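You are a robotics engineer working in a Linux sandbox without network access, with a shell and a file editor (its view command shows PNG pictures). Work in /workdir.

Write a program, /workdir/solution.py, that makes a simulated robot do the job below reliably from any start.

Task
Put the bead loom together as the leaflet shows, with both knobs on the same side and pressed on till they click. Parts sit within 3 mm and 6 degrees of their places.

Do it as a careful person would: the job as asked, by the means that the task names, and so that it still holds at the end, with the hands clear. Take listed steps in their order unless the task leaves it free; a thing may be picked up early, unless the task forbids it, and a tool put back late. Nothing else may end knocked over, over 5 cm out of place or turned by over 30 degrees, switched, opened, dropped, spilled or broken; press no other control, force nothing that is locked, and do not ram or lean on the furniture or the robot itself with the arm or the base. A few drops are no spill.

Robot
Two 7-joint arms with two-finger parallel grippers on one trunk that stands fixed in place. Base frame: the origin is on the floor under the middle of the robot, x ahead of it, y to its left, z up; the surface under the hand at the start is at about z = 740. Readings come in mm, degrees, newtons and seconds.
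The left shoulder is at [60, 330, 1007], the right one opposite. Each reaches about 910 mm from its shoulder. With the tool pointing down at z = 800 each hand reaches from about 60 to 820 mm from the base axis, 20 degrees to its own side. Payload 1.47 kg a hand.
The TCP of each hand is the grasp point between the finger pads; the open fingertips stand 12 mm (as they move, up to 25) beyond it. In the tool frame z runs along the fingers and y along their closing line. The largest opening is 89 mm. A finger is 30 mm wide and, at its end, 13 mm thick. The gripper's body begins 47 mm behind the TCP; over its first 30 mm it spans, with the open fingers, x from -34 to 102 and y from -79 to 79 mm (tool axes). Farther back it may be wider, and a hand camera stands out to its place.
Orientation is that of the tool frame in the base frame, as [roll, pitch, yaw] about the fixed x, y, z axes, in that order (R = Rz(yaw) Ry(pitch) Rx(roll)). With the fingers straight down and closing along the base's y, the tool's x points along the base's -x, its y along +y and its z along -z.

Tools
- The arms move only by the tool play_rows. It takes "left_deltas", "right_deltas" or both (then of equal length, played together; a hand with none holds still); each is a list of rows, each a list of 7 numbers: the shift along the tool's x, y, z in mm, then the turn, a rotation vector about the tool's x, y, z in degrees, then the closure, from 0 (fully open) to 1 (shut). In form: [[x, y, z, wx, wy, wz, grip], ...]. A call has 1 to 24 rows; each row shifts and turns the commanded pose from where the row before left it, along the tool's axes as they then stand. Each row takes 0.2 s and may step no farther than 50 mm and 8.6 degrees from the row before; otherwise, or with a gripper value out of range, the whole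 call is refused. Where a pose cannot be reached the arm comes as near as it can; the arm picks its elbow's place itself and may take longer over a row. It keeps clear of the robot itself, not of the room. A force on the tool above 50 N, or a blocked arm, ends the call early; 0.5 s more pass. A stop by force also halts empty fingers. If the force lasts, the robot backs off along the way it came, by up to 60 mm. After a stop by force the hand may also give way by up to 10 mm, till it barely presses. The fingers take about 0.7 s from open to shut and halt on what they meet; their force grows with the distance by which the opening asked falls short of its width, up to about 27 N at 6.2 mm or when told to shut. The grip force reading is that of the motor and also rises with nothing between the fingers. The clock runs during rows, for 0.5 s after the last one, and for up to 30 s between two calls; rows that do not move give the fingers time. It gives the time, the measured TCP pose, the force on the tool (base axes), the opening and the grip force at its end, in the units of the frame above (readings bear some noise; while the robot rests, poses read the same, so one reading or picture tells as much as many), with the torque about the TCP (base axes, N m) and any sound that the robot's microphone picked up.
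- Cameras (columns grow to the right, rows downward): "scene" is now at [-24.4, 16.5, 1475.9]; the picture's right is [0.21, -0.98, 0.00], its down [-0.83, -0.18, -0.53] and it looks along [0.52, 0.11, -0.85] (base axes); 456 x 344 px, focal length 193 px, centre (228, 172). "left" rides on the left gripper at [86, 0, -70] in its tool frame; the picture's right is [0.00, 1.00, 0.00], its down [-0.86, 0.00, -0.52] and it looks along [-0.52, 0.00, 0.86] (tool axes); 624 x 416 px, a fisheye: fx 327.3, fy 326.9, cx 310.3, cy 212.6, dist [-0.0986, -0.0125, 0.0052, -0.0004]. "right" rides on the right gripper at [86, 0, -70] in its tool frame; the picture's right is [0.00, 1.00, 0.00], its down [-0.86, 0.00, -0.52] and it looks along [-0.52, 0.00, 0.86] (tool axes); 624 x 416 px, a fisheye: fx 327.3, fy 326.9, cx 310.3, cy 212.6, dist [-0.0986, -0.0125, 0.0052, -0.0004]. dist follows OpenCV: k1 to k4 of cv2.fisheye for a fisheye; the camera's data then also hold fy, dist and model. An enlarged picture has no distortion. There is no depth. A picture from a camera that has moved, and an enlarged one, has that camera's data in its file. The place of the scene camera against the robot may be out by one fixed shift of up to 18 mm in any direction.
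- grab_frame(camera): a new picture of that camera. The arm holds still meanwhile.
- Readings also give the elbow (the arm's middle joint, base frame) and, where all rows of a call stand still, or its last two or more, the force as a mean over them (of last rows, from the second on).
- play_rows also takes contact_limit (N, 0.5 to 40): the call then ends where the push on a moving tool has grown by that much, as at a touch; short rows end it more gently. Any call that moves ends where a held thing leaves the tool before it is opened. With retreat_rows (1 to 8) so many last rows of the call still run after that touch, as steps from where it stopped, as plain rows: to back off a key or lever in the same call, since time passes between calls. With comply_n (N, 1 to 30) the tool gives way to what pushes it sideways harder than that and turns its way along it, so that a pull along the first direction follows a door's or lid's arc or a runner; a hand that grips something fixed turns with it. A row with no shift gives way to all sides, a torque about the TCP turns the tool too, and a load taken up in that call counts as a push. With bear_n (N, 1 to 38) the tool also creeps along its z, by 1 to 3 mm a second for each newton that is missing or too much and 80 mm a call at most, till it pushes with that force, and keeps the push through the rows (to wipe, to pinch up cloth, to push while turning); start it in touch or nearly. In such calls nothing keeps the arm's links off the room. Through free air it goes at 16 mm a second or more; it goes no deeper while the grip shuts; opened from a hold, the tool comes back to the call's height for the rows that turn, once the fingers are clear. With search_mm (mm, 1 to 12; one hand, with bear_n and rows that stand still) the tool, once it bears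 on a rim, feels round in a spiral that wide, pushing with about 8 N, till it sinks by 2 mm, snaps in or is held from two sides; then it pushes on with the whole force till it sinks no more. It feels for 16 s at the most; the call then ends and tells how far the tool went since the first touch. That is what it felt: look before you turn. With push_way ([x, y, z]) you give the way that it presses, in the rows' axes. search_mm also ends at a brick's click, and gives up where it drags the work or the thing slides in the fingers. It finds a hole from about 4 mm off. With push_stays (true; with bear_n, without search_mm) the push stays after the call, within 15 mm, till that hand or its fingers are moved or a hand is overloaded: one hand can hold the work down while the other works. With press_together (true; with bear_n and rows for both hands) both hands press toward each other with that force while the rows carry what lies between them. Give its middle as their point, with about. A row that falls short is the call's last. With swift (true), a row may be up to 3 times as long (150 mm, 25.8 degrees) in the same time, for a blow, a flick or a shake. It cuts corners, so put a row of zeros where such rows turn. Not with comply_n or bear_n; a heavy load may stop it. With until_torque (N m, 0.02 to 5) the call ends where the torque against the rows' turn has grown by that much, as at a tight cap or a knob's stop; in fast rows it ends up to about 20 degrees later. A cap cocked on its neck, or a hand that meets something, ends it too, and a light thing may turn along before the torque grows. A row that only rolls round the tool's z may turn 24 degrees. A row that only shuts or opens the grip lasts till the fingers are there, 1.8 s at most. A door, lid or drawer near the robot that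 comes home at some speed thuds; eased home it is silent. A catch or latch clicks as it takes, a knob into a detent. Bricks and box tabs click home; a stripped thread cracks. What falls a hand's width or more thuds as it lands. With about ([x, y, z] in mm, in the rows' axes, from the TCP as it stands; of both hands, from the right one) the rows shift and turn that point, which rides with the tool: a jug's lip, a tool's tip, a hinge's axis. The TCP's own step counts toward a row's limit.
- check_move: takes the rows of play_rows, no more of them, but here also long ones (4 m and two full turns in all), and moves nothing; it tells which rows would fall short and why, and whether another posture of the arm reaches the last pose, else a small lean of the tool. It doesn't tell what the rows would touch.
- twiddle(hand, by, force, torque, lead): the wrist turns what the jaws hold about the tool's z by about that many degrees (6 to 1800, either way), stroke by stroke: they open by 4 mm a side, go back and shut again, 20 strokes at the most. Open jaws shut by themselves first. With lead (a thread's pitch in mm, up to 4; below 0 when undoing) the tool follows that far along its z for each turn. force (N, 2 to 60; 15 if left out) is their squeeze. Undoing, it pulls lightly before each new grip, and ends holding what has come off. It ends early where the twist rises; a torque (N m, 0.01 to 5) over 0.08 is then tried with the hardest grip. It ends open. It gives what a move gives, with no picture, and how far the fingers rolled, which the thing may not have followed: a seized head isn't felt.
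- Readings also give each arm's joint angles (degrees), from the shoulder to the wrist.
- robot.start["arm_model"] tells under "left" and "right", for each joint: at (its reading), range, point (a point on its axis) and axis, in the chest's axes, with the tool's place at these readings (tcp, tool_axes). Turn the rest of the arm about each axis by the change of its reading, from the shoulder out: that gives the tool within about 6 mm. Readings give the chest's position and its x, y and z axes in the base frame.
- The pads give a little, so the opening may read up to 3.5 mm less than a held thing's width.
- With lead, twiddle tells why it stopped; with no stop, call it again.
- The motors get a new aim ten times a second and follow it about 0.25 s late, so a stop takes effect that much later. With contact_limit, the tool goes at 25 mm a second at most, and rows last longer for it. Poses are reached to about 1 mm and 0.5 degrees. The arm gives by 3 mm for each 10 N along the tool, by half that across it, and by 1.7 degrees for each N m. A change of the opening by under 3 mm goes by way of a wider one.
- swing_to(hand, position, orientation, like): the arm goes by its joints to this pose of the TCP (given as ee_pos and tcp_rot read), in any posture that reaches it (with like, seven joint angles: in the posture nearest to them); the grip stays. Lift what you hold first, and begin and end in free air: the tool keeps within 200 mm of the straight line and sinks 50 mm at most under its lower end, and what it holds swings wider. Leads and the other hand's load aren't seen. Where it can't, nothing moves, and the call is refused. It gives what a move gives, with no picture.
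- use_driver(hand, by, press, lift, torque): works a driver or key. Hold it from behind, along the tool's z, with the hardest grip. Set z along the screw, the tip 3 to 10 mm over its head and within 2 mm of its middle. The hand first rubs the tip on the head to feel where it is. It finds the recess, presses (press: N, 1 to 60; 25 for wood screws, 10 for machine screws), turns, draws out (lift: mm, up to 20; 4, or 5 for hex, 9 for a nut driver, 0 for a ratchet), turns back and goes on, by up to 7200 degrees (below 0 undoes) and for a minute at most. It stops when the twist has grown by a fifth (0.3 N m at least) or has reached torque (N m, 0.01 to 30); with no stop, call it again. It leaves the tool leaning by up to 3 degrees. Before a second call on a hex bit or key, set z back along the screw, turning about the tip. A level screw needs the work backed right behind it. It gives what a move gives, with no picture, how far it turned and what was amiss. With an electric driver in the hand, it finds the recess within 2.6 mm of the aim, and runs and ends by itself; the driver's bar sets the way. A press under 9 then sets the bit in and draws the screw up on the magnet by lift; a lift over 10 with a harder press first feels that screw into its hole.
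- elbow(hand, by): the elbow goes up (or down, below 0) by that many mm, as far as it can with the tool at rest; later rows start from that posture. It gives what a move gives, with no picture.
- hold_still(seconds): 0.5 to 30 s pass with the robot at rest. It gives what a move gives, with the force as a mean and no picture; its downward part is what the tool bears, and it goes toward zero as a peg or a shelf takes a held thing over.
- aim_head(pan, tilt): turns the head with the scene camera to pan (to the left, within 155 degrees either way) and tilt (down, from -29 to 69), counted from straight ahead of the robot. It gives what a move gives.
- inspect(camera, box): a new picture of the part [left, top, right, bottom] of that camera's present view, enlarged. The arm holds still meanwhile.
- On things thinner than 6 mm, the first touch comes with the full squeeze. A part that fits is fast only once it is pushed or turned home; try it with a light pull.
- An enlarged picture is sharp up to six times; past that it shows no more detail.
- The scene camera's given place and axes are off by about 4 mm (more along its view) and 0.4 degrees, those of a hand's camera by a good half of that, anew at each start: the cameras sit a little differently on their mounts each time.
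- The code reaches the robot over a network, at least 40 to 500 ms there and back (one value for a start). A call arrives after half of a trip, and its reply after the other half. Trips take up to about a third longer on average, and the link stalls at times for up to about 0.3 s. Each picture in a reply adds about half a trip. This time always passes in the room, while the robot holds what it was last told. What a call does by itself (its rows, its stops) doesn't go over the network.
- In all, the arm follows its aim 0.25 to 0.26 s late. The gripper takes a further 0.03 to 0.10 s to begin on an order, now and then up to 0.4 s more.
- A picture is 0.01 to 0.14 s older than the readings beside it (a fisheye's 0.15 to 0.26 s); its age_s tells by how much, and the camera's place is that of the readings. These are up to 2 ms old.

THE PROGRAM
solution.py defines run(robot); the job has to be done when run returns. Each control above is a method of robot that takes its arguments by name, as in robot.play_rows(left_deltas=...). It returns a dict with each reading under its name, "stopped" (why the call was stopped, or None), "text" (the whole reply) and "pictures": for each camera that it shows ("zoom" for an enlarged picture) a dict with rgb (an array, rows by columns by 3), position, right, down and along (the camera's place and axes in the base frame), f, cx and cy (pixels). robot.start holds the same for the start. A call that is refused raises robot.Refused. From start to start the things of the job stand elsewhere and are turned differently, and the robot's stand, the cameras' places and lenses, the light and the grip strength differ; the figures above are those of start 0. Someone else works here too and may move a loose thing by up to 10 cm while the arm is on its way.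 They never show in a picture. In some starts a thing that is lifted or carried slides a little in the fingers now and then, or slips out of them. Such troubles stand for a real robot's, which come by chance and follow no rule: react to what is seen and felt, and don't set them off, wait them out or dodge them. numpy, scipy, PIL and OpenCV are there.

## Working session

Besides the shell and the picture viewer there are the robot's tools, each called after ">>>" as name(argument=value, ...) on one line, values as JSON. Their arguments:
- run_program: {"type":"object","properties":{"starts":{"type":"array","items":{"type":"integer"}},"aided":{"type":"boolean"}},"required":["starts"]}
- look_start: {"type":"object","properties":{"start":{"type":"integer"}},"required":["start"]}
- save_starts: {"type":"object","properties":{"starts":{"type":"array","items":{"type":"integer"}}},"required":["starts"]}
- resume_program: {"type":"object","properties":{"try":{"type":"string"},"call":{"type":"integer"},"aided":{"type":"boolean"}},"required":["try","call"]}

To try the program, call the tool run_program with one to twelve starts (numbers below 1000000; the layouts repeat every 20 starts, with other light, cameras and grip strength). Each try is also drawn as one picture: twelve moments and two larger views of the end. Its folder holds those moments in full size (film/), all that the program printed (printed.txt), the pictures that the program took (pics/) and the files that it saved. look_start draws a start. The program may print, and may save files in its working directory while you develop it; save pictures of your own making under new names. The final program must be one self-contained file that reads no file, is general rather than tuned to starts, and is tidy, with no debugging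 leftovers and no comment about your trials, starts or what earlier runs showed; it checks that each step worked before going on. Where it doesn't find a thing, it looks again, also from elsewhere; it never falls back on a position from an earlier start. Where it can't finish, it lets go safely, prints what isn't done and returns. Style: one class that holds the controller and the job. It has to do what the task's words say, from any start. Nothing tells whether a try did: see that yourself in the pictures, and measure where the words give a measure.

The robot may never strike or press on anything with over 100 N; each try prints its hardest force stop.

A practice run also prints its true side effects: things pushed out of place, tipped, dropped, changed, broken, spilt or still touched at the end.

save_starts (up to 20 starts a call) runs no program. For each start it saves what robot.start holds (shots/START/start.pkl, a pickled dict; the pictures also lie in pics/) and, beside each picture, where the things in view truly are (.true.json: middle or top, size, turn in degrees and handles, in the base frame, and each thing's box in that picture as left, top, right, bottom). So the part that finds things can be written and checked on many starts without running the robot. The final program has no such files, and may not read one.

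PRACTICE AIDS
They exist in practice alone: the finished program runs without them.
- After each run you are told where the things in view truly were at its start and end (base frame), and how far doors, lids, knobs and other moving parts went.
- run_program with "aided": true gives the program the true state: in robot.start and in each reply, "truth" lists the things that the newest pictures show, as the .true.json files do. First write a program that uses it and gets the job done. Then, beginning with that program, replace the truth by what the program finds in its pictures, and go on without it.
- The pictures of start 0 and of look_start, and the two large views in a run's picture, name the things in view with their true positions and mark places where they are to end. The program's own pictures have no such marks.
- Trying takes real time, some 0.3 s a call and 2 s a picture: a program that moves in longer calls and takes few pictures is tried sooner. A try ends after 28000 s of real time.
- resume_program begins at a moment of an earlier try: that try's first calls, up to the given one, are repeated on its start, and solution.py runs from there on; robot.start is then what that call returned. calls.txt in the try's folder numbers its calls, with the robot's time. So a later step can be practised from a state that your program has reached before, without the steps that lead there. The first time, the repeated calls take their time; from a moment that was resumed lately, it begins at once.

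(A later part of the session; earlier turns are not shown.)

```bash
cd /workdir; cat src/e_look.py src/f_plan.py
```

```text
    # Looking

    def shoot(self, hand, *things):
        """A view by a hand's camera: the whole of it, or enlarged to some things."""
        if things:
            wide = self.wide[hand]
            points = np.vstack([moved(thing.pose, thing.form.points) for thing in things])
            size = np.array(wide.rgb.shape[1::-1])
            pixels = np.clip(project(wide, points, self.tool(hand) @ LENS @ turn(z=90)), 0, size)
            half = np.clip(np.ptp(pixels, axis=0).max() / 2 + 25, 70, size.min() / 2)
            middle = np.clip((pixels.min(0) + pixels.max(0)) / 2, half, size - half)
            box = np.r_[middle - half, middle + half].astype(int).tolist()
            view = view_of(self.robot.inspect(camera=hand, box=box)["pictures"]["zoom"])
        else:
            view = view_of(self.robot.grab_frame(camera=hand)["pictures"][hand])
        if hand not in self.tint:
            self.tint[hand] = np.median(chroma(view.rgb[60:260, 180:440]), axis=(0, 1))
        view.hand, view.lens, view.given = hand, self.tool(hand) @ LENS, view.camera
        view.labels = colour_labels(view.rgb, self.tint[hand])
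        view.blockers = [item for side in SIGN for item in gripper(self.tool(side), self.width(side))]
        self.remount([view])
        return view

    def remount(self, views):
        for view in views:
            view.camera = view.lens @ self.mount[view.hand] @ inv(view.lens) @ view.given

    def look_at(self, hand, point, away, yaw, tilt=-31.0):
        """Points a camera at a point from some mm away, tilted from straight down, with about the given yaw."""
        yaws = yaw + np.arange(-180, 180, 20)
        tools = np.array([shift(*point) @ turn(z=angle) @ DOWN @ turn(y=tilt) @ shift(z=-away) @ inv(LENS)
                          for angle in yaws])
        obstacles = self.surroundings(hand)
        costs = strain(hand, tools) + np.abs(yaws - yaw) / 40
        free = [tools[index] for index in np.argsort(costs)
                if costs[index] < 7 and self.clearance(self.load(hand, tools[index]), obstacles) > 25]
        return any(self.travel(hand, tool) for tool in free[:3])

    def look_round(self, point, away, *things):
        """Views of a point from three sides, taken by free hands, the nearer one first."""
        views = []
        for hand in sorted(SIGN, key=lambda hand: -SIGN[hand] * (point[1] - 20)):
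            if len(views) < 3 and not self.held[hand]:
                self.park(OTHER[hand])
                self.set_opening(hand, WIDEST)
                for yaw, tilt in ((80, -40), (180, 0), (270, -35)):
                    if self.look_at(hand, point, away, yaw * SIGN[hand], tilt):
                        views.append(self.shoot(hand, *things))
        return views

    def overview(self, stations):
        """Whole views from high above some stations on the left half of the table, and likewise on the right."""
        views = []
        for hand, side in SIGN.items():
            if not self.held[hand]:
                self.set_opening(hand, WIDEST)
                for x, y, yaw in stations:
                    if self.look_at(hand, (x, y * side, self.table), 430, yaw * side, 0):
                        views.append(self.shoot(hand))
            self.park(hand)
        return views

    # Knowing where things are

    def all_of(self, kind):
        return [thing for thing in self.things if thing.kind == kind]

    def others_than(self, thing):
        return [(other.form, other.pose) for other in self.things if other is not thing]

    def missing(self):
        return [kind for kind, count in COUNTS.items() for _ in range(count - len(self.all_of(kind)))]

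    def add(self, kind, pose):
        thing = SimpleNamespace(kind=kind, form=FORMS[kind], pose=pose, slot=None)
        self.things.append(thing)
        return thing

    def forget(self, thing):
        """Strikes a thing that is not where it was off the list, so that it is looked for again."""
        self.things = [other for other in self.things if other is not thing]
        self.trouble_spot = np.r_[moved(thing.pose, thing.form.middle)[:2], self.table + 10]
        if thing.slot:
            thing.slot.part = None

    def relocate(self, thing, pose):
        if thing is self.board:
            for part in self.things:
                if part.slot:
                    part.pose = pose @ inv(thing.pose) @ part.pose
        if hand := self.holder(thing):
            thing.in_tool = inv(self.tool(hand)) @ pose
        thing.pose = pose

    def measure(self, thing, views, play=RESTING, twins=False):
        """Fits a thing near its pose, takes the fit over if the pictures bear it out, and tells whether they do."""
        form, others = thing.form, self.others_than(thing)
        best = best_fit(views, form, thing.pose, play, others, twins)
        for x, y in ((6, 0), (-6, 0), (0, 6), (0, -6)):
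            if best.share < form.sure + 0.2:
                again = best_fit(views, form, shift(x, y) @ thing.pose, play, others, twins, (4, 2, 1, 0.6))
                best = again if again.share > best.share + 0.06 else best
        if best.share > form.sure:
            self.relocate(thing, best.pose)
        return best.share > form.sure

    def find(self, kind, views, spots, askew=False):
        """The likeliest pose in the views of a thing of a kind that is not yet known, or None."""
        form = FORMS[kind]
        known = [(other.form, other.pose) for other in self.things if not (kind == "board" and other.slot)]
        images = [evidence(view, form, known) for view in views]
        noise = np.array((3 + form.radius / 8,) * 2 + (0, 0, 0, 14))
        stances = [(stance, height, RESTING) for stance, height in form.stances for _ in range(3)]
        stances += [(stance, height, FREE) for stance, _ in form.stances for height in (4, 14, 30, 50)] * askew
        found = []
        for stance, height, play in stances:
            if any(one.stance is stance and one.height == height and one.share > 0.6 for one in found):
                continue
            lying = shift(z=self.table + height - lowest(form, stance)) @ stance
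            poses = guesses(views, images, form, lying, spots, self.random)
            if not len(poses):
                continue
            pose, score = search(views, images, form, poses, np.eye(3), noise, self.random)
            for reach in (2.5, 0.7) * (play is FREE):
                wild = np.array([4, 4, 6, 12, 12, 8])
                poses = scattered(form, np.tile(pose, (800, 1, 1)), np.eye(3), reach * wild, self.random)
                pose, score = search(views, images, form, np.vstack([poses, [pose]]), np.eye(3), wild, self.random)
            one = best_fit(views, form, pose, play, known, True, (5, 3, 1.5, 1))
            rests = lowest(form, one.pose) > self.table - 3 and gap([(form, one.pose)], known) < 4
            if score > 0.3 and (play is RESTING or rests):
                one.stance, one.height = stance, height
                one.merit = score + one.share - 0.08 * (play is FREE) - 0.08 * (stance is not UPRIGHT)
                found.append(one)
        return max(found, key=lambda one: one.merit, default=None)

    def survey(self):
        """Looks the table over, from further stations if need be, till the things of the job are known."""
        views = []
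        for stations in STATIONS:
            views += self.overview(stations)
            self.spots = table_top(views, self.table)
            for kind in self.missing():
                found = kind != "stand" and self.find(kind, views, self.spots)
                if found and found.share >= min(FORMS[kind].sure, 0.3):
                    self.add(kind, found.pose)
            if set(self.missing()) <= {"cup", "stand"}:
                break
        return views

    def add_stands(self):
        """The sides stand in a rest and the rollers lie in a cradle, each midway between its two parts."""
        for kind in ("side", "roller"):
            poses = [part.pose for part in self.all_of(kind)]
            if len(poses) == 2 and norm(poses[0][:3, 3] - poses[1][:3, 3]) < 75:
                x, y, _ = (poses[0][:3, 3] + poses[1][:3, 3]) / 2
                self.add("stand", shift(x, y, self.table) @ turn(z=bearing(poses[0][:, 0])))

    def review(self, views):
        """Forgets the things in whose place the views show the bare table."""
        for thing in list(self.things):
            if thing.kind != "leaflet" and not thing.slot and not self.holder(thing):
                core = moved(thing.pose, thing.form.core)
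                labels = np.array([lookup(view.labels, project(view, core)) for view in views])
                if (labels == 0).sum() > max(0.6 * has_colour(labels, thing.form).sum(), len(core) / 2):
                    self.forget(thing)

    def seek(self):
        """Looks for what is missing: first round the spot of the last trouble, then over the whole table."""
        views = []
        for stations in [None] * (self.trouble_spot is not None) + STATIONS:
            views += self.overview(stations) if stations else self.look_round(self.trouble_spot, 330)
            table_top(views, self.table)
            self.review(views)
            for kind in self.missing():
                if rough := self.find(kind, views, self.spots, kind in PARTS):
                    self.examine(kind, rough.pose)
            if not set(self.missing()) & {"board", *PARTS}:
                break
        self.trouble_spot = None

    def examine(self, kind, pose):
        """Takes a close look at what seems to be a missing thing, and adds the thing if it is one."""
        thing = self.add(kind, pose)
        if kind not in PARTS and kind != "board":
            return
        middle = moved(pose, thing.form.middle)
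        try:
            views = self.look_round(middle, 170 + thing.form.radius / 2, thing)
        finally:
            self.things.pop()
        found = views and self.find(kind, views, self.spots[norm(self.spots - middle[:2]) < thing.form.radius + 30],
                                    kind in PARTS)
        if found and kind == "board":
            ends = [found.pose, found.pose @ turn(z=180)]
            self.relocate(self.board, max(ends, key=lambda end: end[:, 0] @ self.board.pose[:, 0]))
            if self.measure(self.board, views):
                self.things.append(self.board)
        elif found and found.share > thing.form.sure - 0.1:
            self.add(kind, found.pose)

    def calibrate(self):
        """Views the board from several sides to learn how the cameras sit on their mounts and how high the table is."""
        views, board = [], self.board
        for hand, side in SIGN.items():
            for yaw, tilt in ((70, -45), (160, 15), (250, -45), (290, 0)):
                if self.look_at(hand, moved(board.pose, board.form.middle), 250, yaw * side, tilt):
                    views.append(self.shoot(hand, board))
            self.park(hand)
        step, start = np.zeros(18), board.pose
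        for reach in (8, 5, 3, 2, 1, 0.6, 0.6):
            matches = matches_of(views, board.form, board.pose, self.others_than(board), reach)
            rows = [np.hstack([effects(match, start)]
                              + [-effects(match, match.view.lens) * (match.view.hand == hand) for hand in SIGN])
                    for match in matches]
            step = adjusted(step, (10, 10, 2, 0.05, 0.05, 10) + (3, 3, 3, 0.3, 0.3, 0.3) * 2, rows, matches)
            board.pose = start @ motion(step[:6])
            self.mount = {"left": motion(step[6:12]), "right": motion(step[12:])}
            self.remount(views)
        rise, self.table = board.pose[2, 3] - self.table, board.pose[2, 3]
        for thing in self.things:
            if thing is not board:
                thing.pose = shift(z=rise) @ thing.pose
        return self.measure(board, views)

    # Planning

    def effort(self, hand, tools):
        """The strain of tool poses, raised near those where this hand has failed before."""
        costs = strain(hand, tools)
        for failed, tool in self.shunned:
            if failed == hand:
                alike = (tools[..., :3, :3] * tool[:3, :3]).sum((-1, -2)) > 2.7
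                costs = costs + 2.5 * (alike & (norm(tools[..., :3, 3] - tool[:3, 3]) < 80))
        return costs

    def stage(self, form, grips, pose, obstacles, margin=2.5):
        """The tool poses at which a part in a pose could be held, for each grip and symmetry, with their costs."""
        tools = (pose @ form.symmetries)[None] @ grips.tools[:, None]
        costs = np.full((2,) + tools.shape[:2], np.inf)
        for width in set(grips.widths):
            corners = corners_of(width + SLACK, width)
            free = ((tools[..., 2, :3] @ corners.T).min(-1) + tools[..., 2, 3] > self.table + 1.2)
            free &= (grips.widths == width)[:, None] & (tools[..., 2, 2] < 0.1)
            costs[:, free] = [self.effort(hand, tools[free]) for hand in SIGN]
        return SimpleNamespace(tools=tools, costs=costs, obstacles=obstacles, margin=margin,
                               checked=np.zeros(tools.shape[:2], bool))

    def crowding(self, tool, width, stage):
        """The cost of how near things the opened gripper comes on its way in; infinite if it would touch."""
        least = 10.0
        for back in (0, 18, 40):
            least = gap(gripper(tool @ shift(z=-back), width + SLACK), stage.obstacles, least)
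            if least < stage.margin:
                return np.inf
        return (10 - least) / 10

    def plans(self, form, grips, stages, handicaps=(0, 0), limit=14.0):
        """Yields ways to hold a part through all stages, the cheapest first. Collisions are checked as needed."""
        base = grips.costs + np.array(handicaps, float)[:, None]
        totals, suits, grip = base + sum(stage.costs.min(2) for stage in stages), {}, 0
        while True:
            totals[:, grip] = base[:, grip] + sum(stage.costs[:, grip].min(1) for stage in stages)
            arm, grip = np.unravel_index(totals.argmin(), totals.shape)
            if totals[arm, grip] > limit:
                return
            if grip not in suits:
                opened = gripper(grips.tools[grip], grips.widths[grip] + SLACK)
                suits[grip] = len(grips.tools) == 1 or gap(opened, [(form, UPRIGHT)], 4.0) > 3
                base[:, grip] += 0 if suits[grip] else np.inf
                continue
            chosen = [(stage, stage.costs[arm, grip].argmin()) for stage in stages]
            unchecked = [(stage, index) for stage, index in chosen if not stage.checked[grip, index]]
            for stage, index in unchecked[:1]:
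                stage.checked[grip, index] = True
                stage.costs[:, grip, index] += self.crowding(stage.tools[grip, index], grips.widths[grip], stage)
            if not unchecked:
                yield SimpleNamespace(cost=totals[arm, grip], hand=list(SIGN)[arm], width=grips.widths[grip],
                                      grip=grips.tools[grip], rest=None, meeting=None,
                                      tools=[stage.tools[grip, index] for stage, index in chosen])
                base[arm, grip] = np.inf

    def only(self, hand):
        return np.array([0 if side == hand else np.inf for side in SIGN])

    def slot_pose(self, slot):
        return (self.slot_pose(slot.host) if slot.host else self.board.pose) @ slot.local

    def slot_stage(self, part, slot, grips):
        """The stage at which a part is set into a slot. For a knob the other hand has to steady the loom nearby."""
        stage = self.stage(part.form, grips, self.slot_pose(slot), self.obstacles(part), 1.5)
        if slot.host:
            roller = self.slot_pose(slot.host)
            tower = shift(*(self.board.pose - roller)[:2, 3] * 0.37) @ roller @ shift(-38, 0, 8)
            holds = np.array([tower @ turn(x=lean) @ turn(z=yaw) @ DOWN for lean in (-30, 0, 30) for yaw in (90, -90)])
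            for costs, hand in zip(stage.costs, SIGN):
                usable = costs < 10
                pairs = self.effort(OTHER[hand], holds) + jostle(hand, stage.tools[usable][:, None], holds)
                costs[usable] += pairs.min(1)
                costs[~usable] = np.inf
        return stage

    def source(self, part):
        """The grips open to a part, the stages that they must pass first, and the hands' handicaps."""
        if hand := self.holder(part):
            grips = SimpleNamespace(tools=inv(part.in_tool)[None], widths=np.array([part.width]), costs=np.zeros(1))
            return grips, [], self.only(hand)
        return part.form.grips, [self.stage(part.form, part.form.grips, part.pose, self.obstacles(part))], np.zeros(2)

    def direct_plan(self, part, slot):
        grips, stages, handicaps = self.source(part)
        return next(self.plans(part.form, grips, stages + [self.slot_stage(part, slot, grips)], handicaps), None)

    def open_spots(self, part, count):
        """Some spots on the bare table, well within its rim and within reach, with room for a part and the fingers."""
        rim = cv2.convexHull(np.float32(self.spots))
        spots = self.random.permutation(self.spots[norm((self.spots - (400, 0)) / (190, 480)) < 1])[:300]
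        spots = np.array([(x, y, self.table + 3) for x, y in spots if cv2.pointPolygonTest(rim, (x, y), True) > 70])
        room = np.min([norm(spots[:, None, :2] - moved(pose, form.points[::3])[:, :2]).min(1)
                       for form, pose in self.obstacles(part)], axis=0)
        costs = norm(spots - part.pose[:3, 3]) / 10 - np.minimum(room, part.form.radius + 70)
        return spots[np.argsort(costs)[:3 * count:3]] - (0, 0, 3)

    def table_plan(self, part, slot):
        """A plan to set a part down where and how it can be taken up anew for its slot."""
        form, (grips, stages, handicaps) = part.form, self.source(part)
        home, obstacles = self.slot_stage(part, slot, form.grips), self.obstacles(part)
        before = grips.costs + handicaps[:, None] + sum(stage.costs.min(2) for stage in stages)
        options = []
        for spot, (stance, _) in product(self.open_spots(part, 20), form.stances):
            pose = shift(*spot) @ turn(z=self.random.uniform(0, 360)) @ shift(z=-lowest(form, stance)) @ stance
            down, up = (self.stage(form, some, pose, obstacles) for some in (grips, form.grips))
            cost = (before + down.costs.min(2)).min() + (form.grips.costs + up.costs.min(2) + home.costs.min(2)).min()
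            options.append((cost, pose, down, up))
        plans = []
        for _, pose, down, up in sorted(options, key=lambda option: option[0])[:5]:
            first = next(self.plans(form, grips, stages + [down], handicaps), None)
            if first and (second := next(self.plans(form, form.grips, [up, home]), None)):
                first.cost, first.rest = first.cost + second.cost, pose
                plans.append(first)
        return min(plans, key=lambda plan: plan.cost, default=None)

    def meeting(self, part, giver, grip, other_grip, width):
        """A pose of a part in the air at which both hands can hold it, and its cost."""
        spots = self.open_spots(part, 30)
        poses = np.tile(UPRIGHT, (8000, 1, 1))
        poses[:, :3, :3] = Rotation.random(len(poses), self.random).as_matrix()
        poses[:, :3, 3] = self.random.choice(spots, len(poses)) + (0, 0, 90)
        costs = (self.effort(giver, poses @ grip) + self.effort(OTHER[giver], poses @ other_grip)
                 + jostle(giver, poses @ grip, poses @ other_grip))
        pose = poses[costs.argmin()]
        while self.clearance([(part.form, pose)] + gripper(pose @ grip, WIDEST) + gripper(pose @ other_grip, width + SLACK)
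                             + gripper(pose @ other_grip @ shift(z=-60), WIDEST), self.obstacles(part)) < 25:
            pose = shift(z=15) @ pose
        return pose, costs.min()

    def hand_plan(self, part, slot):
        """A plan to pass a part to the other hand, which can then take it to its slot."""
        form, (grips, stages, handicaps) = part.form, self.source(part)
        home, tools = self.slot_stage(part, slot, form.grips), form.symmetries[None] @ form.grips.tools[:, None]
        plans = []
        for giver in SIGN:
            for first in islice(self.plans(form, grips, stages, handicaps + self.only(giver)), 0, 24, 6):
                costs = np.interp(tools[..., :3, 2] @ first.grip[:3, 2], (-1, -0.4, 0.3, 0.9), (3, 0, 0, 6))
                busy = [item for back in (0, 40) for item in gripper(first.grip @ shift(z=-back), first.width + SLACK)]
                air = SimpleNamespace(tools=tools, costs=np.array([costs, costs]), obstacles=busy, margin=4.0,
                                      checked=np.zeros(costs.shape, bool))
                if second := next(self.plans(form, form.grips, [air, home], self.only(OTHER[giver])), None):
                    first.meeting, cost = self.meeting(part, giver, first.grip, second.tools[0], second.width)
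                    first.cost, first.second = first.cost + second.cost + cost, second
                    plans.append(first)
        return min(plans, key=lambda plan: plan.cost, default=None)

    def best_plan(self, part, slot):
        """The direct plan if it is an easy one, else the easiest of all, counting a second grip as an effort."""
        plans = [self.direct_plan(part, slot)]
        if not plans[0] or plans[0].cost > 9:
            plans.append(self.table_plan(part, slot))
            if part.form.radius > 45:
                plans.append(self.hand_plan(part, slot))
        return min(filter(None, plans), key=lambda plan: plan.cost + 5 * (plan is not plans[0]), default=None)

    def pairing(self, slots):
        """The loose parts in the order that suits some slots of one kind best, and the cost of that."""
        parts = [part for part in self.all_of(slots[0].kind) if not part.slot]
        plans = [[self.direct_plan(part, slot) for slot in slots] for part in parts]
        costs = [[plan.cost if plan else 16 for plan in row] for row in plans]
        orders = [(sum(costs[index][place] * (1.2 - 0.2 * place) for place, index in enumerate(order)), order)
                  for order in permutations(range(len(parts)), min(len(parts), len(slots)))]
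        cost, order = min(orders)
        return [parts[index] for index in order], cost
```

```bash
cd /workdir; cat src/g_job.py; cat dev/dbg.py dev/tv.sh dev/offl.py dev/sv.py
```

```text
    # Handling

    def withdraw(self, hand):
        """Lets go and draws the fingers out backwards."""
        self.held[hand] = None
        if self.asked[hand] == 0:
            self.set_opening(hand, min(self.width(hand) + SLACK, WIDEST))
        self.glide(hand, self.standoff(hand, self.aim[hand]), 9.0)

    def approach(self, hand, part, tool):
        standoff = self.standoff(hand, tool)
        if not self.travel(hand, standoff, [tool]):
            self.shunned.append((hand, tool))
            raise RuntimeError(f"there is no way to the {part.kind}")

    def sight(self, hand, part, leeway):
        """Measures a part that a hand is about to grip, and tells how far it is from where it was thought to be."""
        before, giver = part.pose, self.holder(part)
        views = [self.shoot(side, part) for side in (hand, giver) if side]
        if not self.measure(part, views, FREE if giver else RESTING, part.kind == "roller") and not giver:
            self.forget(part)
            raise RuntimeError(f"the {part.kind} is not where it was")
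        change = step_of(inv(before) @ part.pose)
        if norm(change[:3]) > leeway or norm(change[3:]) > 12:
            raise RuntimeError(f"the {part.kind} lies otherwise than it seemed")

    def grasp(self, hand, part, tool, width):
        """Closes a hand on a part, looking before and after it lowers the fingers round it. Gives the true grip."""
        grip = inv(part.pose) @ tool
        self.set_opening(hand, width + SLACK)
        self.approach(hand, part, tool)
        self.sight(hand, part, 9)
        self.glide(hand, part.pose @ grip @ shift(z=-38))
        if self.glide(hand, part.pose @ grip, 3.0, contact_limit=5):
            self.shunned.append((hand, tool))
            raise RuntimeError(f"the fingers met something at the {part.kind}")
        self.sight(hand, part, 4)
        self.swing(hand, part.pose @ grip)
        self.set_opening(hand, 0)
        if abs(self.width(hand) - width + 0.7) > 3:
            self.shunned.append((hand, tool))
            raise RuntimeError(f"the fingers did not close squarely on the {part.kind}")
        x, _, z, _, pitch, _ = step_of(inv(part.pose @ grip) @ self.tool(hand))
        return grip @ motion((x, 0, z, 0, pitch, 0))

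    def take(self, hand, part, tool, width):
        grip, giver = self.grasp(hand, part, tool, width), self.holder(part)
        if giver:
            self.withdraw(giver)
        part.in_tool = part.gripped = inv(grip)
        part.width, self.held[hand] = width, part

    def lift(self, hand):
        part, rise = self.held[hand], 12.0
        while rise < 60 and self.clearance([(part.form, shift(z=rise) @ part.pose)], self.obstacles()) < 10:
            rise += 6
        self.glide(hand, shift(z=rise) @ self.aim[hand], 6.0)
        self.check_hold(hand)

    def holds(self, hand):
        return self.width(hand) > self.held[hand].width - 4

    def check_hold(self, hand, *others):
        """Measures how the held part lies in the fingers, where it may have slid. Gives the view."""
        part, tool = self.held[hand], self.tool(hand)
        if not self.holds(hand):
            raise RuntimeError(f"the {part.kind} slipped out")
        view = self.shoot(hand, part, *others)
        form, frame, known = part.form, tool @ shift(z=12) @ turn(y=-45), self.others_than(part)
        best = fit([view], form, tool @ part.gripped, frame, (0.4, 0.2, 0.08, 0.1, 0.1, 0.1), known, (2, 1, 0.6))
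        slid = fit([view], form, part.pose, frame, (3, 0.3, 1, 0.3, 4, 0.3), known)
        if max(best.share, slid.share) < 0.7:
            noise, axes = np.array([5, 0.3, 8, 0.5, 20, 0.5]), tool[:3, :3]
            poses = scattered(form, np.tile(part.pose, (600, 1, 1)), axes, 1.5 * noise, self.random)
            pose, _ = search([view], [evidence(view, form, [])], form, poses, axes, noise, self.random)
            slid = max(slid, fit([view], form, pose, frame, (6, 1, 6, 1, 10, 1), known), key=lambda one: one.share)
        if slid.share > max(best.share + 0.15, 0.35):
            best, part.gripped = slid, inv(tool) @ slid.pose
        if best.share > 0.35:
            self.relocate(part, best.pose)
        return view

    def carry(self, hand, goal, then=()):
        self.park(OTHER[hand])
        if not self.travel(hand, goal, then):
            self.shunned.append((hand, goal))
            raise RuntimeError(f"there is no way to carry the {self.held[hand].kind}")

    def lay_down(self, hand, plan):
        """Sets the held part on the table."""
        part, tool = self.held[hand], plan.tools[-1]
        pose = tool @ part.in_tool
        self.carry(hand, shift(z=20) @ tool, [tool])
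        self.check_hold(hand)
        self.glide(hand, shift(z=-2) @ pose @ inv(part.in_tool), 2.0, contact_limit=3)
        self.withdraw(hand)
        part.pose = pose

    def hand_over(self, hand, plan):
        part = self.held[hand]
        self.carry(hand, plan.meeting @ plan.grip)
        self.check_hold(hand)
        self.take(OTHER[hand], part, part.pose @ plan.second.tools[0], plan.second.width)
        self.check_hold(OTHER[hand])

    def seating(self, hand, slot):
        """Which of its symmetries the held part is best set into a slot with."""
        part = self.held[hand]
        if not (plan := self.direct_plan(part, slot)):
            raise RuntimeError(f"the {part.kind} cannot be set in as it is held")
        return inv(self.slot_pose(slot)) @ plan.tools[0] @ part.in_tool

    def tool_over(self, hand, slot, symmetry, height, aside=(0, 0)):
        """The tool's pose with the held part some mm out of its slot."""
        return self.slot_pose(slot) @ shift(*aside, height) @ symmetry @ inv(self.held[hand].in_tool)

    def height_over(self, hand, slot):
        return (inv(self.slot_pose(slot)) @ self.held[hand].pose)[2, 3]

    def back_out(self, hand, slot):
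        rise = slot.depth + 10 - self.height_over(hand, slot)
        self.glide(hand, shift(*rise * self.slot_pose(slot)[:3, 2]) @ self.aim[hand], 4.0)

    def locate_board(self, views):
        if not self.measure(self.board, views):
            self.forget(self.board)
            raise RuntimeError("the board is not where it was")

    def place(self, hand, slot):
        """Carries the held part to its slot and sets it in, trying again a little aside where it does not go."""
        part, symmetry = self.held[hand], self.seating(hand, slot)
        hover, home = (self.tool_over(hand, slot, symmetry, height) for height in (slot.depth + 14, 0))
        self.carry(hand, hover, [home])
        if slot.host:
            self.check_hold(hand)
            self.steady(OTHER[hand], slot, self.load(hand, hover) + gripper(home, part.width + SLACK))
        for aside in ((0, 0), (0, 0), (1.2, 0), (-1.2, 0), (0, 1.2), (0, -1.2)):
            if slot.host:
                self.check_hold(hand)
            else:
                self.locate_board([self.check_hold(hand, self.board)])
            home = self.tool_over(hand, slot, symmetry, 0)
            if norm(step_of(inv(self.aim[hand]) @ home)[3:]) > 6:
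                raise RuntimeError(f"the {part.kind} turned in the fingers")
            self.glide(hand, self.tool_over(hand, slot, symmetry, slot.depth + 6, aside), 5.0)
            self.swing(hand, self.tool_over(hand, slot, symmetry, slot.depth + 2, aside))
            if (self.press if slot.host else self.insert)(hand, slot):
                return self.let_go(hand, slot)
            if self.holds(hand):
                self.back_out(hand, slot)
        self.shunned.append((hand, home))
        raise RuntimeError(f"the {part.kind} does not go in")

    def towards_home(self, hand, slot, height):
        """The hand's aim moved along a slot's axis till the held part is at a height."""
        return shift(*(height - self.height_over(hand, slot)) * self.slot_pose(slot)[:3, 2]) @ self.aim[hand]

    def insert(self, hand, slot):
        """Lowers the held part gently into its slot, wiggling it where it catches, and tells whether it got home."""
        for _ in range(4):
            before = self.height_over(hand, slot)
            self.glide(hand, self.towards_home(hand, slot, -2), 1.5, contact_limit=3)
            if self.height_over(hand, slot) < 1.5 or not self.holds(hand):
                break
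            self.wiggle(hand, slot, 3)
            if self.height_over(hand, slot) > before - 3:
                break
        return self.holds(hand) and self.height_over(hand, slot) < 1.5

    def wiggle(self, hand, slot, force):
        """Moves the held part round in a small spiral while it bears lightly on its slot."""
        axes, start = self.slot_pose(slot)[:3, :3], self.aim[hand]
        angles = np.arange(1, 24) * 1.1
        spiral = np.linspace(0.7, 2.2, 23)[:, None] * np.c_[np.cos(angles), np.sin(angles), 0 * angles]
        self.play(hand, [shift(*axes @ point) @ start for point in spiral] + [start], bear_n=force,
                  push_way=(-axes[:, 2] @ start[:3, :3]).tolist())
        self.aim[hand] = self.tool(hand)

    def press(self, hand, slot):
        """Pushes the held knob on to its pin till it clicks, and tells whether it did."""
        way, self.clicked = self.slot_pose(slot)[:3, 2], False
        self.glide(hand, self.towards_home(hand, slot, 1), 1.5, contact_limit=5)
        for _ in range(20):
            push = np.array(self.reading[hand + "_wrist_force"]) @ way
            if self.clicked or push > 12 or self.height_over(hand, slot) < -8 or not self.holds(hand):
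                break
            self.play(hand, [shift(*-1.2 * way) @ self.aim[hand]])
        if not self.clicked and self.holds(hand):
            self.wiggle(hand, slot, 10)
        return self.clicked

    def steady(self, hand, slot, busy):
        """Grips the side that a roller will be pushed against, near that roller, so that the loom stays put."""
        pin = self.slot_pose(slot.host) @ shift(-38)
        side = min(self.all_of("side"), key=lambda side: norm(side.pose[:3, 3] - pin[:3, 3]))
        stage = self.stage(side.form, side.form.grips, side.pose, self.obstacles(side) + busy)
        stage.costs += norm(stage.tools[..., :3, 3] - pin[:3, 3]) / 40
        stage.costs += jostle(hand, stage.tools, self.tool(OTHER[hand]))
        if not (plan := next(self.plans(side.form, side.form.grips, [stage], self.only(hand)), None)):
            self.shunned.append((OTHER[hand], self.tool(OTHER[hand])))
            raise RuntimeError("the loom cannot be steadied")
        self.grasp(hand, side, plan.tools[0], plan.width)
        self.locate_board([self.shoot(hand, self.board)])

    def is_home(self, part, slot):
        return distance(part.form, self.slot_pose(slot), moved(part.pose, part.form.points)).max() < 2.8

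    def let_go(self, hand, slot):
        """Leaves the held part in its slot and looks whether it stays there."""
        part = self.held[hand]
        symmetries = part.form.symmetries
        symmetry = symmetries[(symmetries * (inv(self.slot_pose(slot)) @ part.pose))[:, :3, :3].sum((1, 2)).argmax()]
        self.withdraw(hand)
        if slot.host:
            self.withdraw(OTHER[hand])
        part.slot, slot.part, part.pose = slot, part, self.slot_pose(slot) @ symmetry
        view = self.shoot(hand, part, self.board)
        if not (self.measure(self.board, [view]) and self.measure(part, [view], (2, 2, 0.5, 1, 1, 2))
                and self.is_home(part, slot)):
            self.check_loom()

    def check_loom(self):
        """Looks at the loom from several sides and forgets the parts that are not in their places."""
        views = self.look_round(moved(self.board.pose, np.array([0, 0, 30])), 280, self.board)
        self.locate_board(views)
        for slot in self.slots:
            if slot.part and not (self.measure(slot.part, views, (3,) * 6) and self.is_home(slot.part, slot)):
                print(f"a {slot.kind} is not in its place")
                self.forget(slot.part)

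    # The job

    def add_slots(self, kind, depth, poses, hosts=(None, None)):
        slots = [SimpleNamespace(kind=kind, depth=depth, local=pose, host=host, part=None, tries=0)
                 for pose, host in zip(poses, hosts)]
        self.slots += slots
        return slots

    def lay_out(self):
        """Lists the parts' places on the board in the leaflet's order, and the knobs' on their rollers."""
        self.add_slots("pot", 10, [shift(z=4)])
        self.add_slots("side", 9.5, [shift(0, 38 * way, 14) for way in (1, -1)])
        rollers = self.add_slots("roller", 22, [shift(119.5 * way, 0, 50.8) @ turn(z=90) for way in (1, -1)])
        self.add_slots("knob", 13, [shift(46) @ turn(y=90)] * 2, rollers)
        self.add_slots("comb", 20, [shift(90.3 * way, 0, 58) @ turn(z=90) for way in (1, -1)])

    def choose_knob_side(self):
        """Turns the rollers' places so that the long pins point to the side where the knobs go on more easily."""
        costs = []
        for _ in range(2):
            costs.append(sum(self.pairing([slot for slot in self.slots if slot.kind == kind])[1] * weight
                             for kind, weight in (("knob", 1), ("roller", 0.5))))
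            self.reverse_rollers()
        if costs[1] < costs[0]:
            self.reverse_rollers()

    def reverse_rollers(self):
        for slot in self.slots:
            if slot.kind == "roller":
                slot.local = slot.local @ turn(z=180)

    def advance(self, slot):
        """Takes the next step towards filling a slot."""
        if set(self.missing()) & {"board", slot.kind}:
            self.seek()
        part = next(filter(None, self.held.values()), None) or self.choose_part(slot)
        if slot.part:
            return
        if not (plan := self.best_plan(part, slot)):
            self.shunned = self.shunned[1:]
            raise RuntimeError(f"there is no way to bring the {part.kind} to its place")
        if not self.holder(part):
            self.park(OTHER[plan.hand])
            self.take(plan.hand, part, plan.tools[0], plan.width)
            self.lift(plan.hand)
        elif plan.rest is not None:
            self.lay_down(plan.hand, plan)
        elif plan.meeting is not None:
            self.hand_over(plan.hand, plan)
        else:
            self.place(plan.hand, slot)

    def choose_part(self, slot):
        """The loose part that suits a slot best. One that already sits in it fills it, but a knob only by its click."""
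        for part in self.all_of(slot.kind):
            if not part.slot and not slot.host and self.is_home(part, slot):
                part.slot, slot.part = slot, part
                return part
        if slot.kind == "roller" and not any(roller.slot for roller in self.all_of("roller")):
            self.choose_knob_side()
        parts, _ = self.pairing([other for other in self.slots if other.kind == slot.kind and not other.part])
        if not parts:
            raise RuntimeError(f"no {slot.kind} is to be seen")
        return parts[0]

    def recover(self):
        """After a setback: notes what has slipped out, and draws the empty hands clear."""
        for hand, part in self.held.items():
            if part and not self.holds(hand):
                self.forget(part)
                self.held[hand] = None
            if not self.held[hand] and self.clearance(self.load(hand, self.tool(hand)), self.surroundings(hand)) < 25:
                self.withdraw(hand)

    def assemble(self):
        """Fills the slots in their order, and looks the finished loom over."""
        while slot := next((slot for slot in self.slots if not slot.part), None):
            slot.tries += 1
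            if slot.tries > 24:
                return
            try:
                self.advance(slot)
                if all(slot.part for slot in self.slots):
                    self.check_loom()
            except RuntimeError as trouble:
                print(trouble)
                self.recover()

    def build(self):
        for hand in SIGN:
            self.glide(hand, shift(z=max(self.table + 330 - self.aim[hand][2, 3], 1)) @ self.aim[hand], 30.0)
        views = self.survey()
        self.board = self.all_of("board")[0]
        self.add_stands()
        self.calibrate()
        self.remount(views)
        for thing in self.things:
            if thing.kind in PARTS:
                self.measure(thing, views, twins=True)
        self.lay_out()
        self.assemble()
        for hand in SIGN:
            self.park(hand)


def run(robot):
    LoomBuilder(robot).build()

import pickle as _pk, time as _tm, traceback as _tb, functools as _ft, copy as _cp
_KIND={'loom board':'board','loom side':'side','warp roller':'roller','warp comb':'comb','sealed bead pot':'pot','roller knob':'knob','roller cradle':'stand','side rest':'stand','loom leaflet':'leaflet'}
_T=open('trace.txt','w'); _depth=[0]; _B=[None]; _calls=[0]; _truth={}; _views=[]
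np.set_printoptions(precision=1,suppress=True,linewidth=200)
def tr(*a):
    b=_B[0]
    print('%3d %6.1f %5.0f '%(_calls[0],b.reading['clock'] if b else 0,_tm.process_time())+'  '*_depth[0]+' '.join(str(x) for x in a),file=_T,flush=True)
def fp(p):
    if isinstance(p,np.ndarray) and p.shape==(4,4):
        return '<%.1f %.1f %.1f|%.1f %.1f %.1f>'%(*p[:3,3],*Rotation.from_matrix(p[:3,:3]).as_euler('xyz',degrees=True))
    if isinstance(p,SimpleNamespace):
        if hasattr(p,'local'): return 'slot:'+p.kind+fp(p.local)
        if hasattr(p,'kind'): return p.kind+fp(p.pose)
        if hasattr(p,'share'): return 'fit(%.2f,%d)'%(p.share,p.count)+fp(p.pose)
        if hasattr(p,'cost'): return 'plan(%s,%.1f,w%d,grip%s,%s)'%(p.hand,p.cost,p.width,fp(p.grip),' '.join(fp(t) for t in p.tools))
        if hasattr(p,'rgb'): return 'view#%d'%getattr(p,'num',-1)
        return 'ns'
    if isinstance(p,(list,tuple)): return '['+','.join(fp(x) for x in p[:4])+('..' if len(p)>4 else '')+']'
    if isinstance(p,(float,np.floating)): return '%.2f'%p
    if isinstance(p,np.ndarray) and p.size>9: return 'arr%s'%(p.shape,)
    return str(p)
def _kn(r):
    T=r.get('truth') or []; o=[]
    for k in T:
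        for q in T:
            if k['name']=='roller knob' and q['name']=='warp roller' and k['centre'][2]>780 and norm(np.subtract(k['centre'],q['centre']))<70: o.append('kr%.1f'%norm(np.subtract(k['centre'],q['centre'])))
    return ' '.join(o+[str(t['centre'][:2]) for t in T if o and t['name']=='loom board'])
class Spy:
    def __init__(s,r): s._r=r; s.start=r.start; s.Refused=r.Refused
    def __getattr__(s,n):
        f=getattr(s._r,n)
        def g(**k):
            _calls[0]+=1
            try: r=f(**k)
            except s._r.Refused as e:
                tr('REFUSED',n,str(e)[:200]); raise
            if r.get('truth'): _truth['now']=r['truth']
            t=r['text']
            if 'heard' in t: tr('HEARD',n,[l for l in t.splitlines() if 'heard' in l])
            if n=='check_move':
                if 'fall short' in t: tr('check:',t[:260].replace('\n',' '))
            elif n in('play_rows','swing_to','hold_still'):
                for h in SIGN:
                    if h+'_deltas' in k or k.get('hand')==h:
                        tr('.',n[:5],h,len(k.get(h+'_deltas',[])),' '.join(a[:4]+str(b) for a,b in k.items() if a[-6:]!='deltas' and a not in('hand','position','orientation','like','push_way')),np.array(r[h+'_ee_pos']),np.array(r[h+'_tcp_rot']),'F',np.array(r[h+'_wrist_force']),'w',r[h+'_grip_width'],'q',np.round(r[h+'_joint angles']).astype(int).tolist(),('STOP '+str(r['stopped'])[11:75]) if r['stopped'] else '','T',np.round(np.array(r[h+"_ft_torque"])*100).astype(int).tolist(), _kn(r) if k.get(h+'_deltas') and len(k[h+'_deltas'])==1 else '')
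            return r
        return g
def terr(th):
    c=moved(th.pose,th.form.middle); ts=[t for t in _truth.get('now',[]) if _KIND.get(t['name'])==th.kind]
    if not ts: return ''
    t=min(ts,key=lambda t:norm(np.array(t.get('centre') or t.get('middle'))-c))
    return 'err%s yaw %s/%.1f tilt %s'%(c-np.array(t.get('centre') or t.get('middle')),t['yaw'],bearing(th.pose[:,0]),t['tilt'])
def _wrap(name,quiet=False):
    f=getattr(LoomBuilder,name,None)
    if not f: return
    def g(self,*a,**k):
        if not quiet: tr('>',name,*[fp(x) for x in a],*['%s=%s'%(x,fp(y)) for x,y in k.items()])
        _depth[0]+=1
        try: r=f(self,*a,**k)
        except RuntimeError as e:
            _depth[0]-=1; tr('!',name,e); raise
        _depth[0]-=1
        if name=='shoot':
            r.num=len(_views); _views.append(0)
            _pk.dump(dict(view={x:(np.uint8(np.clip(y,0,255)) if x=='rgb' else y) for x,y in vars(r).items() if x!='blockers'},tools={h:(self.tool(h),self.width(h)) for h in SIGN},things=[(t.kind,t.pose,bool(t.slot)) for t in self.things],truth=_truth.get('now'),call=_calls[0]),open('v%03d.pkl'%r.num,'wb'))
        extra=''
        if name=='measure': extra=fp(a[0])+terr(a[0])
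        if name=='check_hold' and self.held[a[0]]: extra=fp(self.held[a[0]].in_tool)+terr(self.held[a[0]])
        if name=='find' and r: extra=a[0]+terr(SimpleNamespace(kind=a[0],form=FORMS[a[0]],pose=r.pose))
        if name=='calibrate': extra=str([step_of(m).round(2).tolist() for m in self.mount.values()])+' table %.2f'%self.table
        if r is not None or extra: tr('<',name,fp(r),extra)
        return r
    setattr(LoomBuilder,name,g)
for _n in 'travel park look_at measure find survey calibrate withdraw grasp check_hold place insert steady advance recover choose_knob_side pairing hand_over lay_down examine press wiggle seek check_loom forget'.split(): _wrap(_n)
for _n in 'shoot direct_plan table_plan hand_plan is_home'.split(): _wrap(_n,True)
_fit=fit
def fit(*a,**k):
    r=_fit(*a,**k); tr('fit',fp(r)); return r
import warnings as _w, io as _io, base64 as _b64
_w.simplefilter('ignore')
class _P(_pk.Pickler):
    def persistent_id(s,o):
        if isinstance(o,SimpleNamespace):
            for k,f in FORMS.items():
                if o is f: return k
class _U(_pk.Unpickler):
    def persistent_load(s,k): return FORMS[k]
_fill=LoomBuilder.advance
def _f(self,slot):
    for v in self.wide.values(): v.rgb=np.zeros(v.rgb.shape[:2]+(0,))
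    _P(open('ck%03d.pkl'%_calls[0],'wb')).dump({k:v for k,v in vars(self).items() if k not in('robot','reading')})
    return _fill(self,slot)
LoomBuilder.advance=_f
CK=None; EXP=None
def run(robot):
    if CK:
        b=object.__new__(LoomBuilder); vars(b).update(_U(_io.BytesIO(_b64.b64decode(CK[1]))).load()); b.robot=Spy(robot); b.reading=robot.start; _calls[0]=CK[0]
        if 'left_ee_pos' not in b.reading: b.reading=b.robot.hold_still(seconds=0.5)
    else: b=LoomBuilder(Spy(robot))
    _B[0]=b
    if robot.start.get('truth'): _truth['now']=robot.start['truth']
    try: EXP(b) if EXP else b.assemble() if CK else b.build()
    except Exception:
        _tb.print_exc(file=_T); print(_tb.format_exc()[-600:])
    print('clock',b.reading['clock'],'cpu',round(_tm.process_time()),'calls',_calls[0])
    _T.flush()
#!/bin/bash
# tv.sh RUN FROM TO [pattern]
f=$(ls -d /workdir/runs/$1*|head -1)/trace.txt
awk -v a=$2 -v b=$3 '$1>=a && $1<=b' $f | sed 's/  */ /g; s/^ *\([0-9]*\) [0-9.]* [0-9]* /\1 /; s/play_ //; s/stopped in //; s/\[ /[/g; s/ \]/]/g; s/-0\.0\b/0/g; s/\.0\b//g' | if [ -z "$Q" ]; then sed 's/ q \[[^]]*\]//; s/ T \[[^]]*\]//'; else cat; fi | grep -e "${4:-.}" | cut -c1-${W:-200}
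import pickle,glob,time,sys
for f in ('src/a_head.py','src/b_forms.py','src/c_vision.py','dev/truth.py'): exec(open('/workdir/'+f).read())
def mkview(l,tint=None):
    v=view_of(l['pic'])
    if tint is None:
        spots=np.array([(x,y,740.) for x in range(300,700,25) for y in range(-450,450,25)]); uv=project(v,spots); uv=uv[((uv>5)&(uv<(618,300))).all(1)]
        tint=np.median(chroma(lookup(v.rgb,uv)),0)
    v.labels=colour_labels(v.rgb,tint); v.blockers=gripper(l['tool'],l['width']); v.tint=tint; return v
PAL=np.array([(200,200,160),(255,255,255),(150,200,230),(40,120,200),(0,220,220),(0,120,255),(0,0,255),(255,0,0),(0,160,0),(0,0,0)],np.uint8)
def draw(v,items,s=1,lab=False):
    im=PAL[v.labels] if lab else np.clip(v.rgb,0,255).astype(np.uint8)[...,::-1].copy()
    im=cv2.resize(im,None,fx=s,fy=s,interpolation=cv2.INTER_CUBIC)
    for f,T in items:
        E=visible_edges(v,f,T,[(g,U) for g,U in items if U is not T])
        for a in project(v,moved(T,E[:,0])): cv2.circle(im,tuple(np.round((a+.5)*s*16-8).astype(int)),10,(255,0,255),-1,cv2.LINE_AA,4)
    return im
def tile(ims,cols):
    h=max(i.shape[0] for i in ims); w=max(i.shape[1] for i in ims); W=np.zeros((h*-(-len(ims)//cols),w*cols,3),np.uint8)
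    for k,i in enumerate(ims): W[k//cols*h:k//cols*h+i.shape[0],k%cols*w:k%cols*w+i.shape[1]]=i
    cv2.imwrite('/workdir/pics/z.png',W)
def load(run,n):
    d=pickle.load(open(glob.glob('/workdir/runs/'+run+'*')[0]+'/v%03d.pkl'%n,'rb')); v=SimpleNamespace(**d['view']); v.rgb=v.rgb.astype(np.float32)
    v.blockers=[i for t,w in d['tools'].values() for i in gripper(t,w)]; v.items=[(FORMS[k],p) for k,p,_ in d['things']]; v.things=d['things']; v.truth=d['truth']; v.tools=d['tools']; return v
def vat(run,call):
    out=[]
    for l in open(glob.glob('/workdir/runs/'+run+'*')[0]+'/trace.txt'):
        if '< shoot' in l and int(l.split()[0])>=call: return load(run,int(l.split('#')[1].split()[0]))
# sv.py COLS SCALE RUN:CALL[l|n] ...
exec(open('/workdir/dev/offl.py').read())
ims=[]
for a in sys.argv[3:]:
    r,c=a.split(':'); m=c[-1] if c[-1] in 'ln' else ''; v=vat(r,int(c.rstrip('ln')))
    ims.append(draw(v,[] if m else v.items,float(sys.argv[2]),m=='l'))
tile(ims,int(sys.argv[1]))
```

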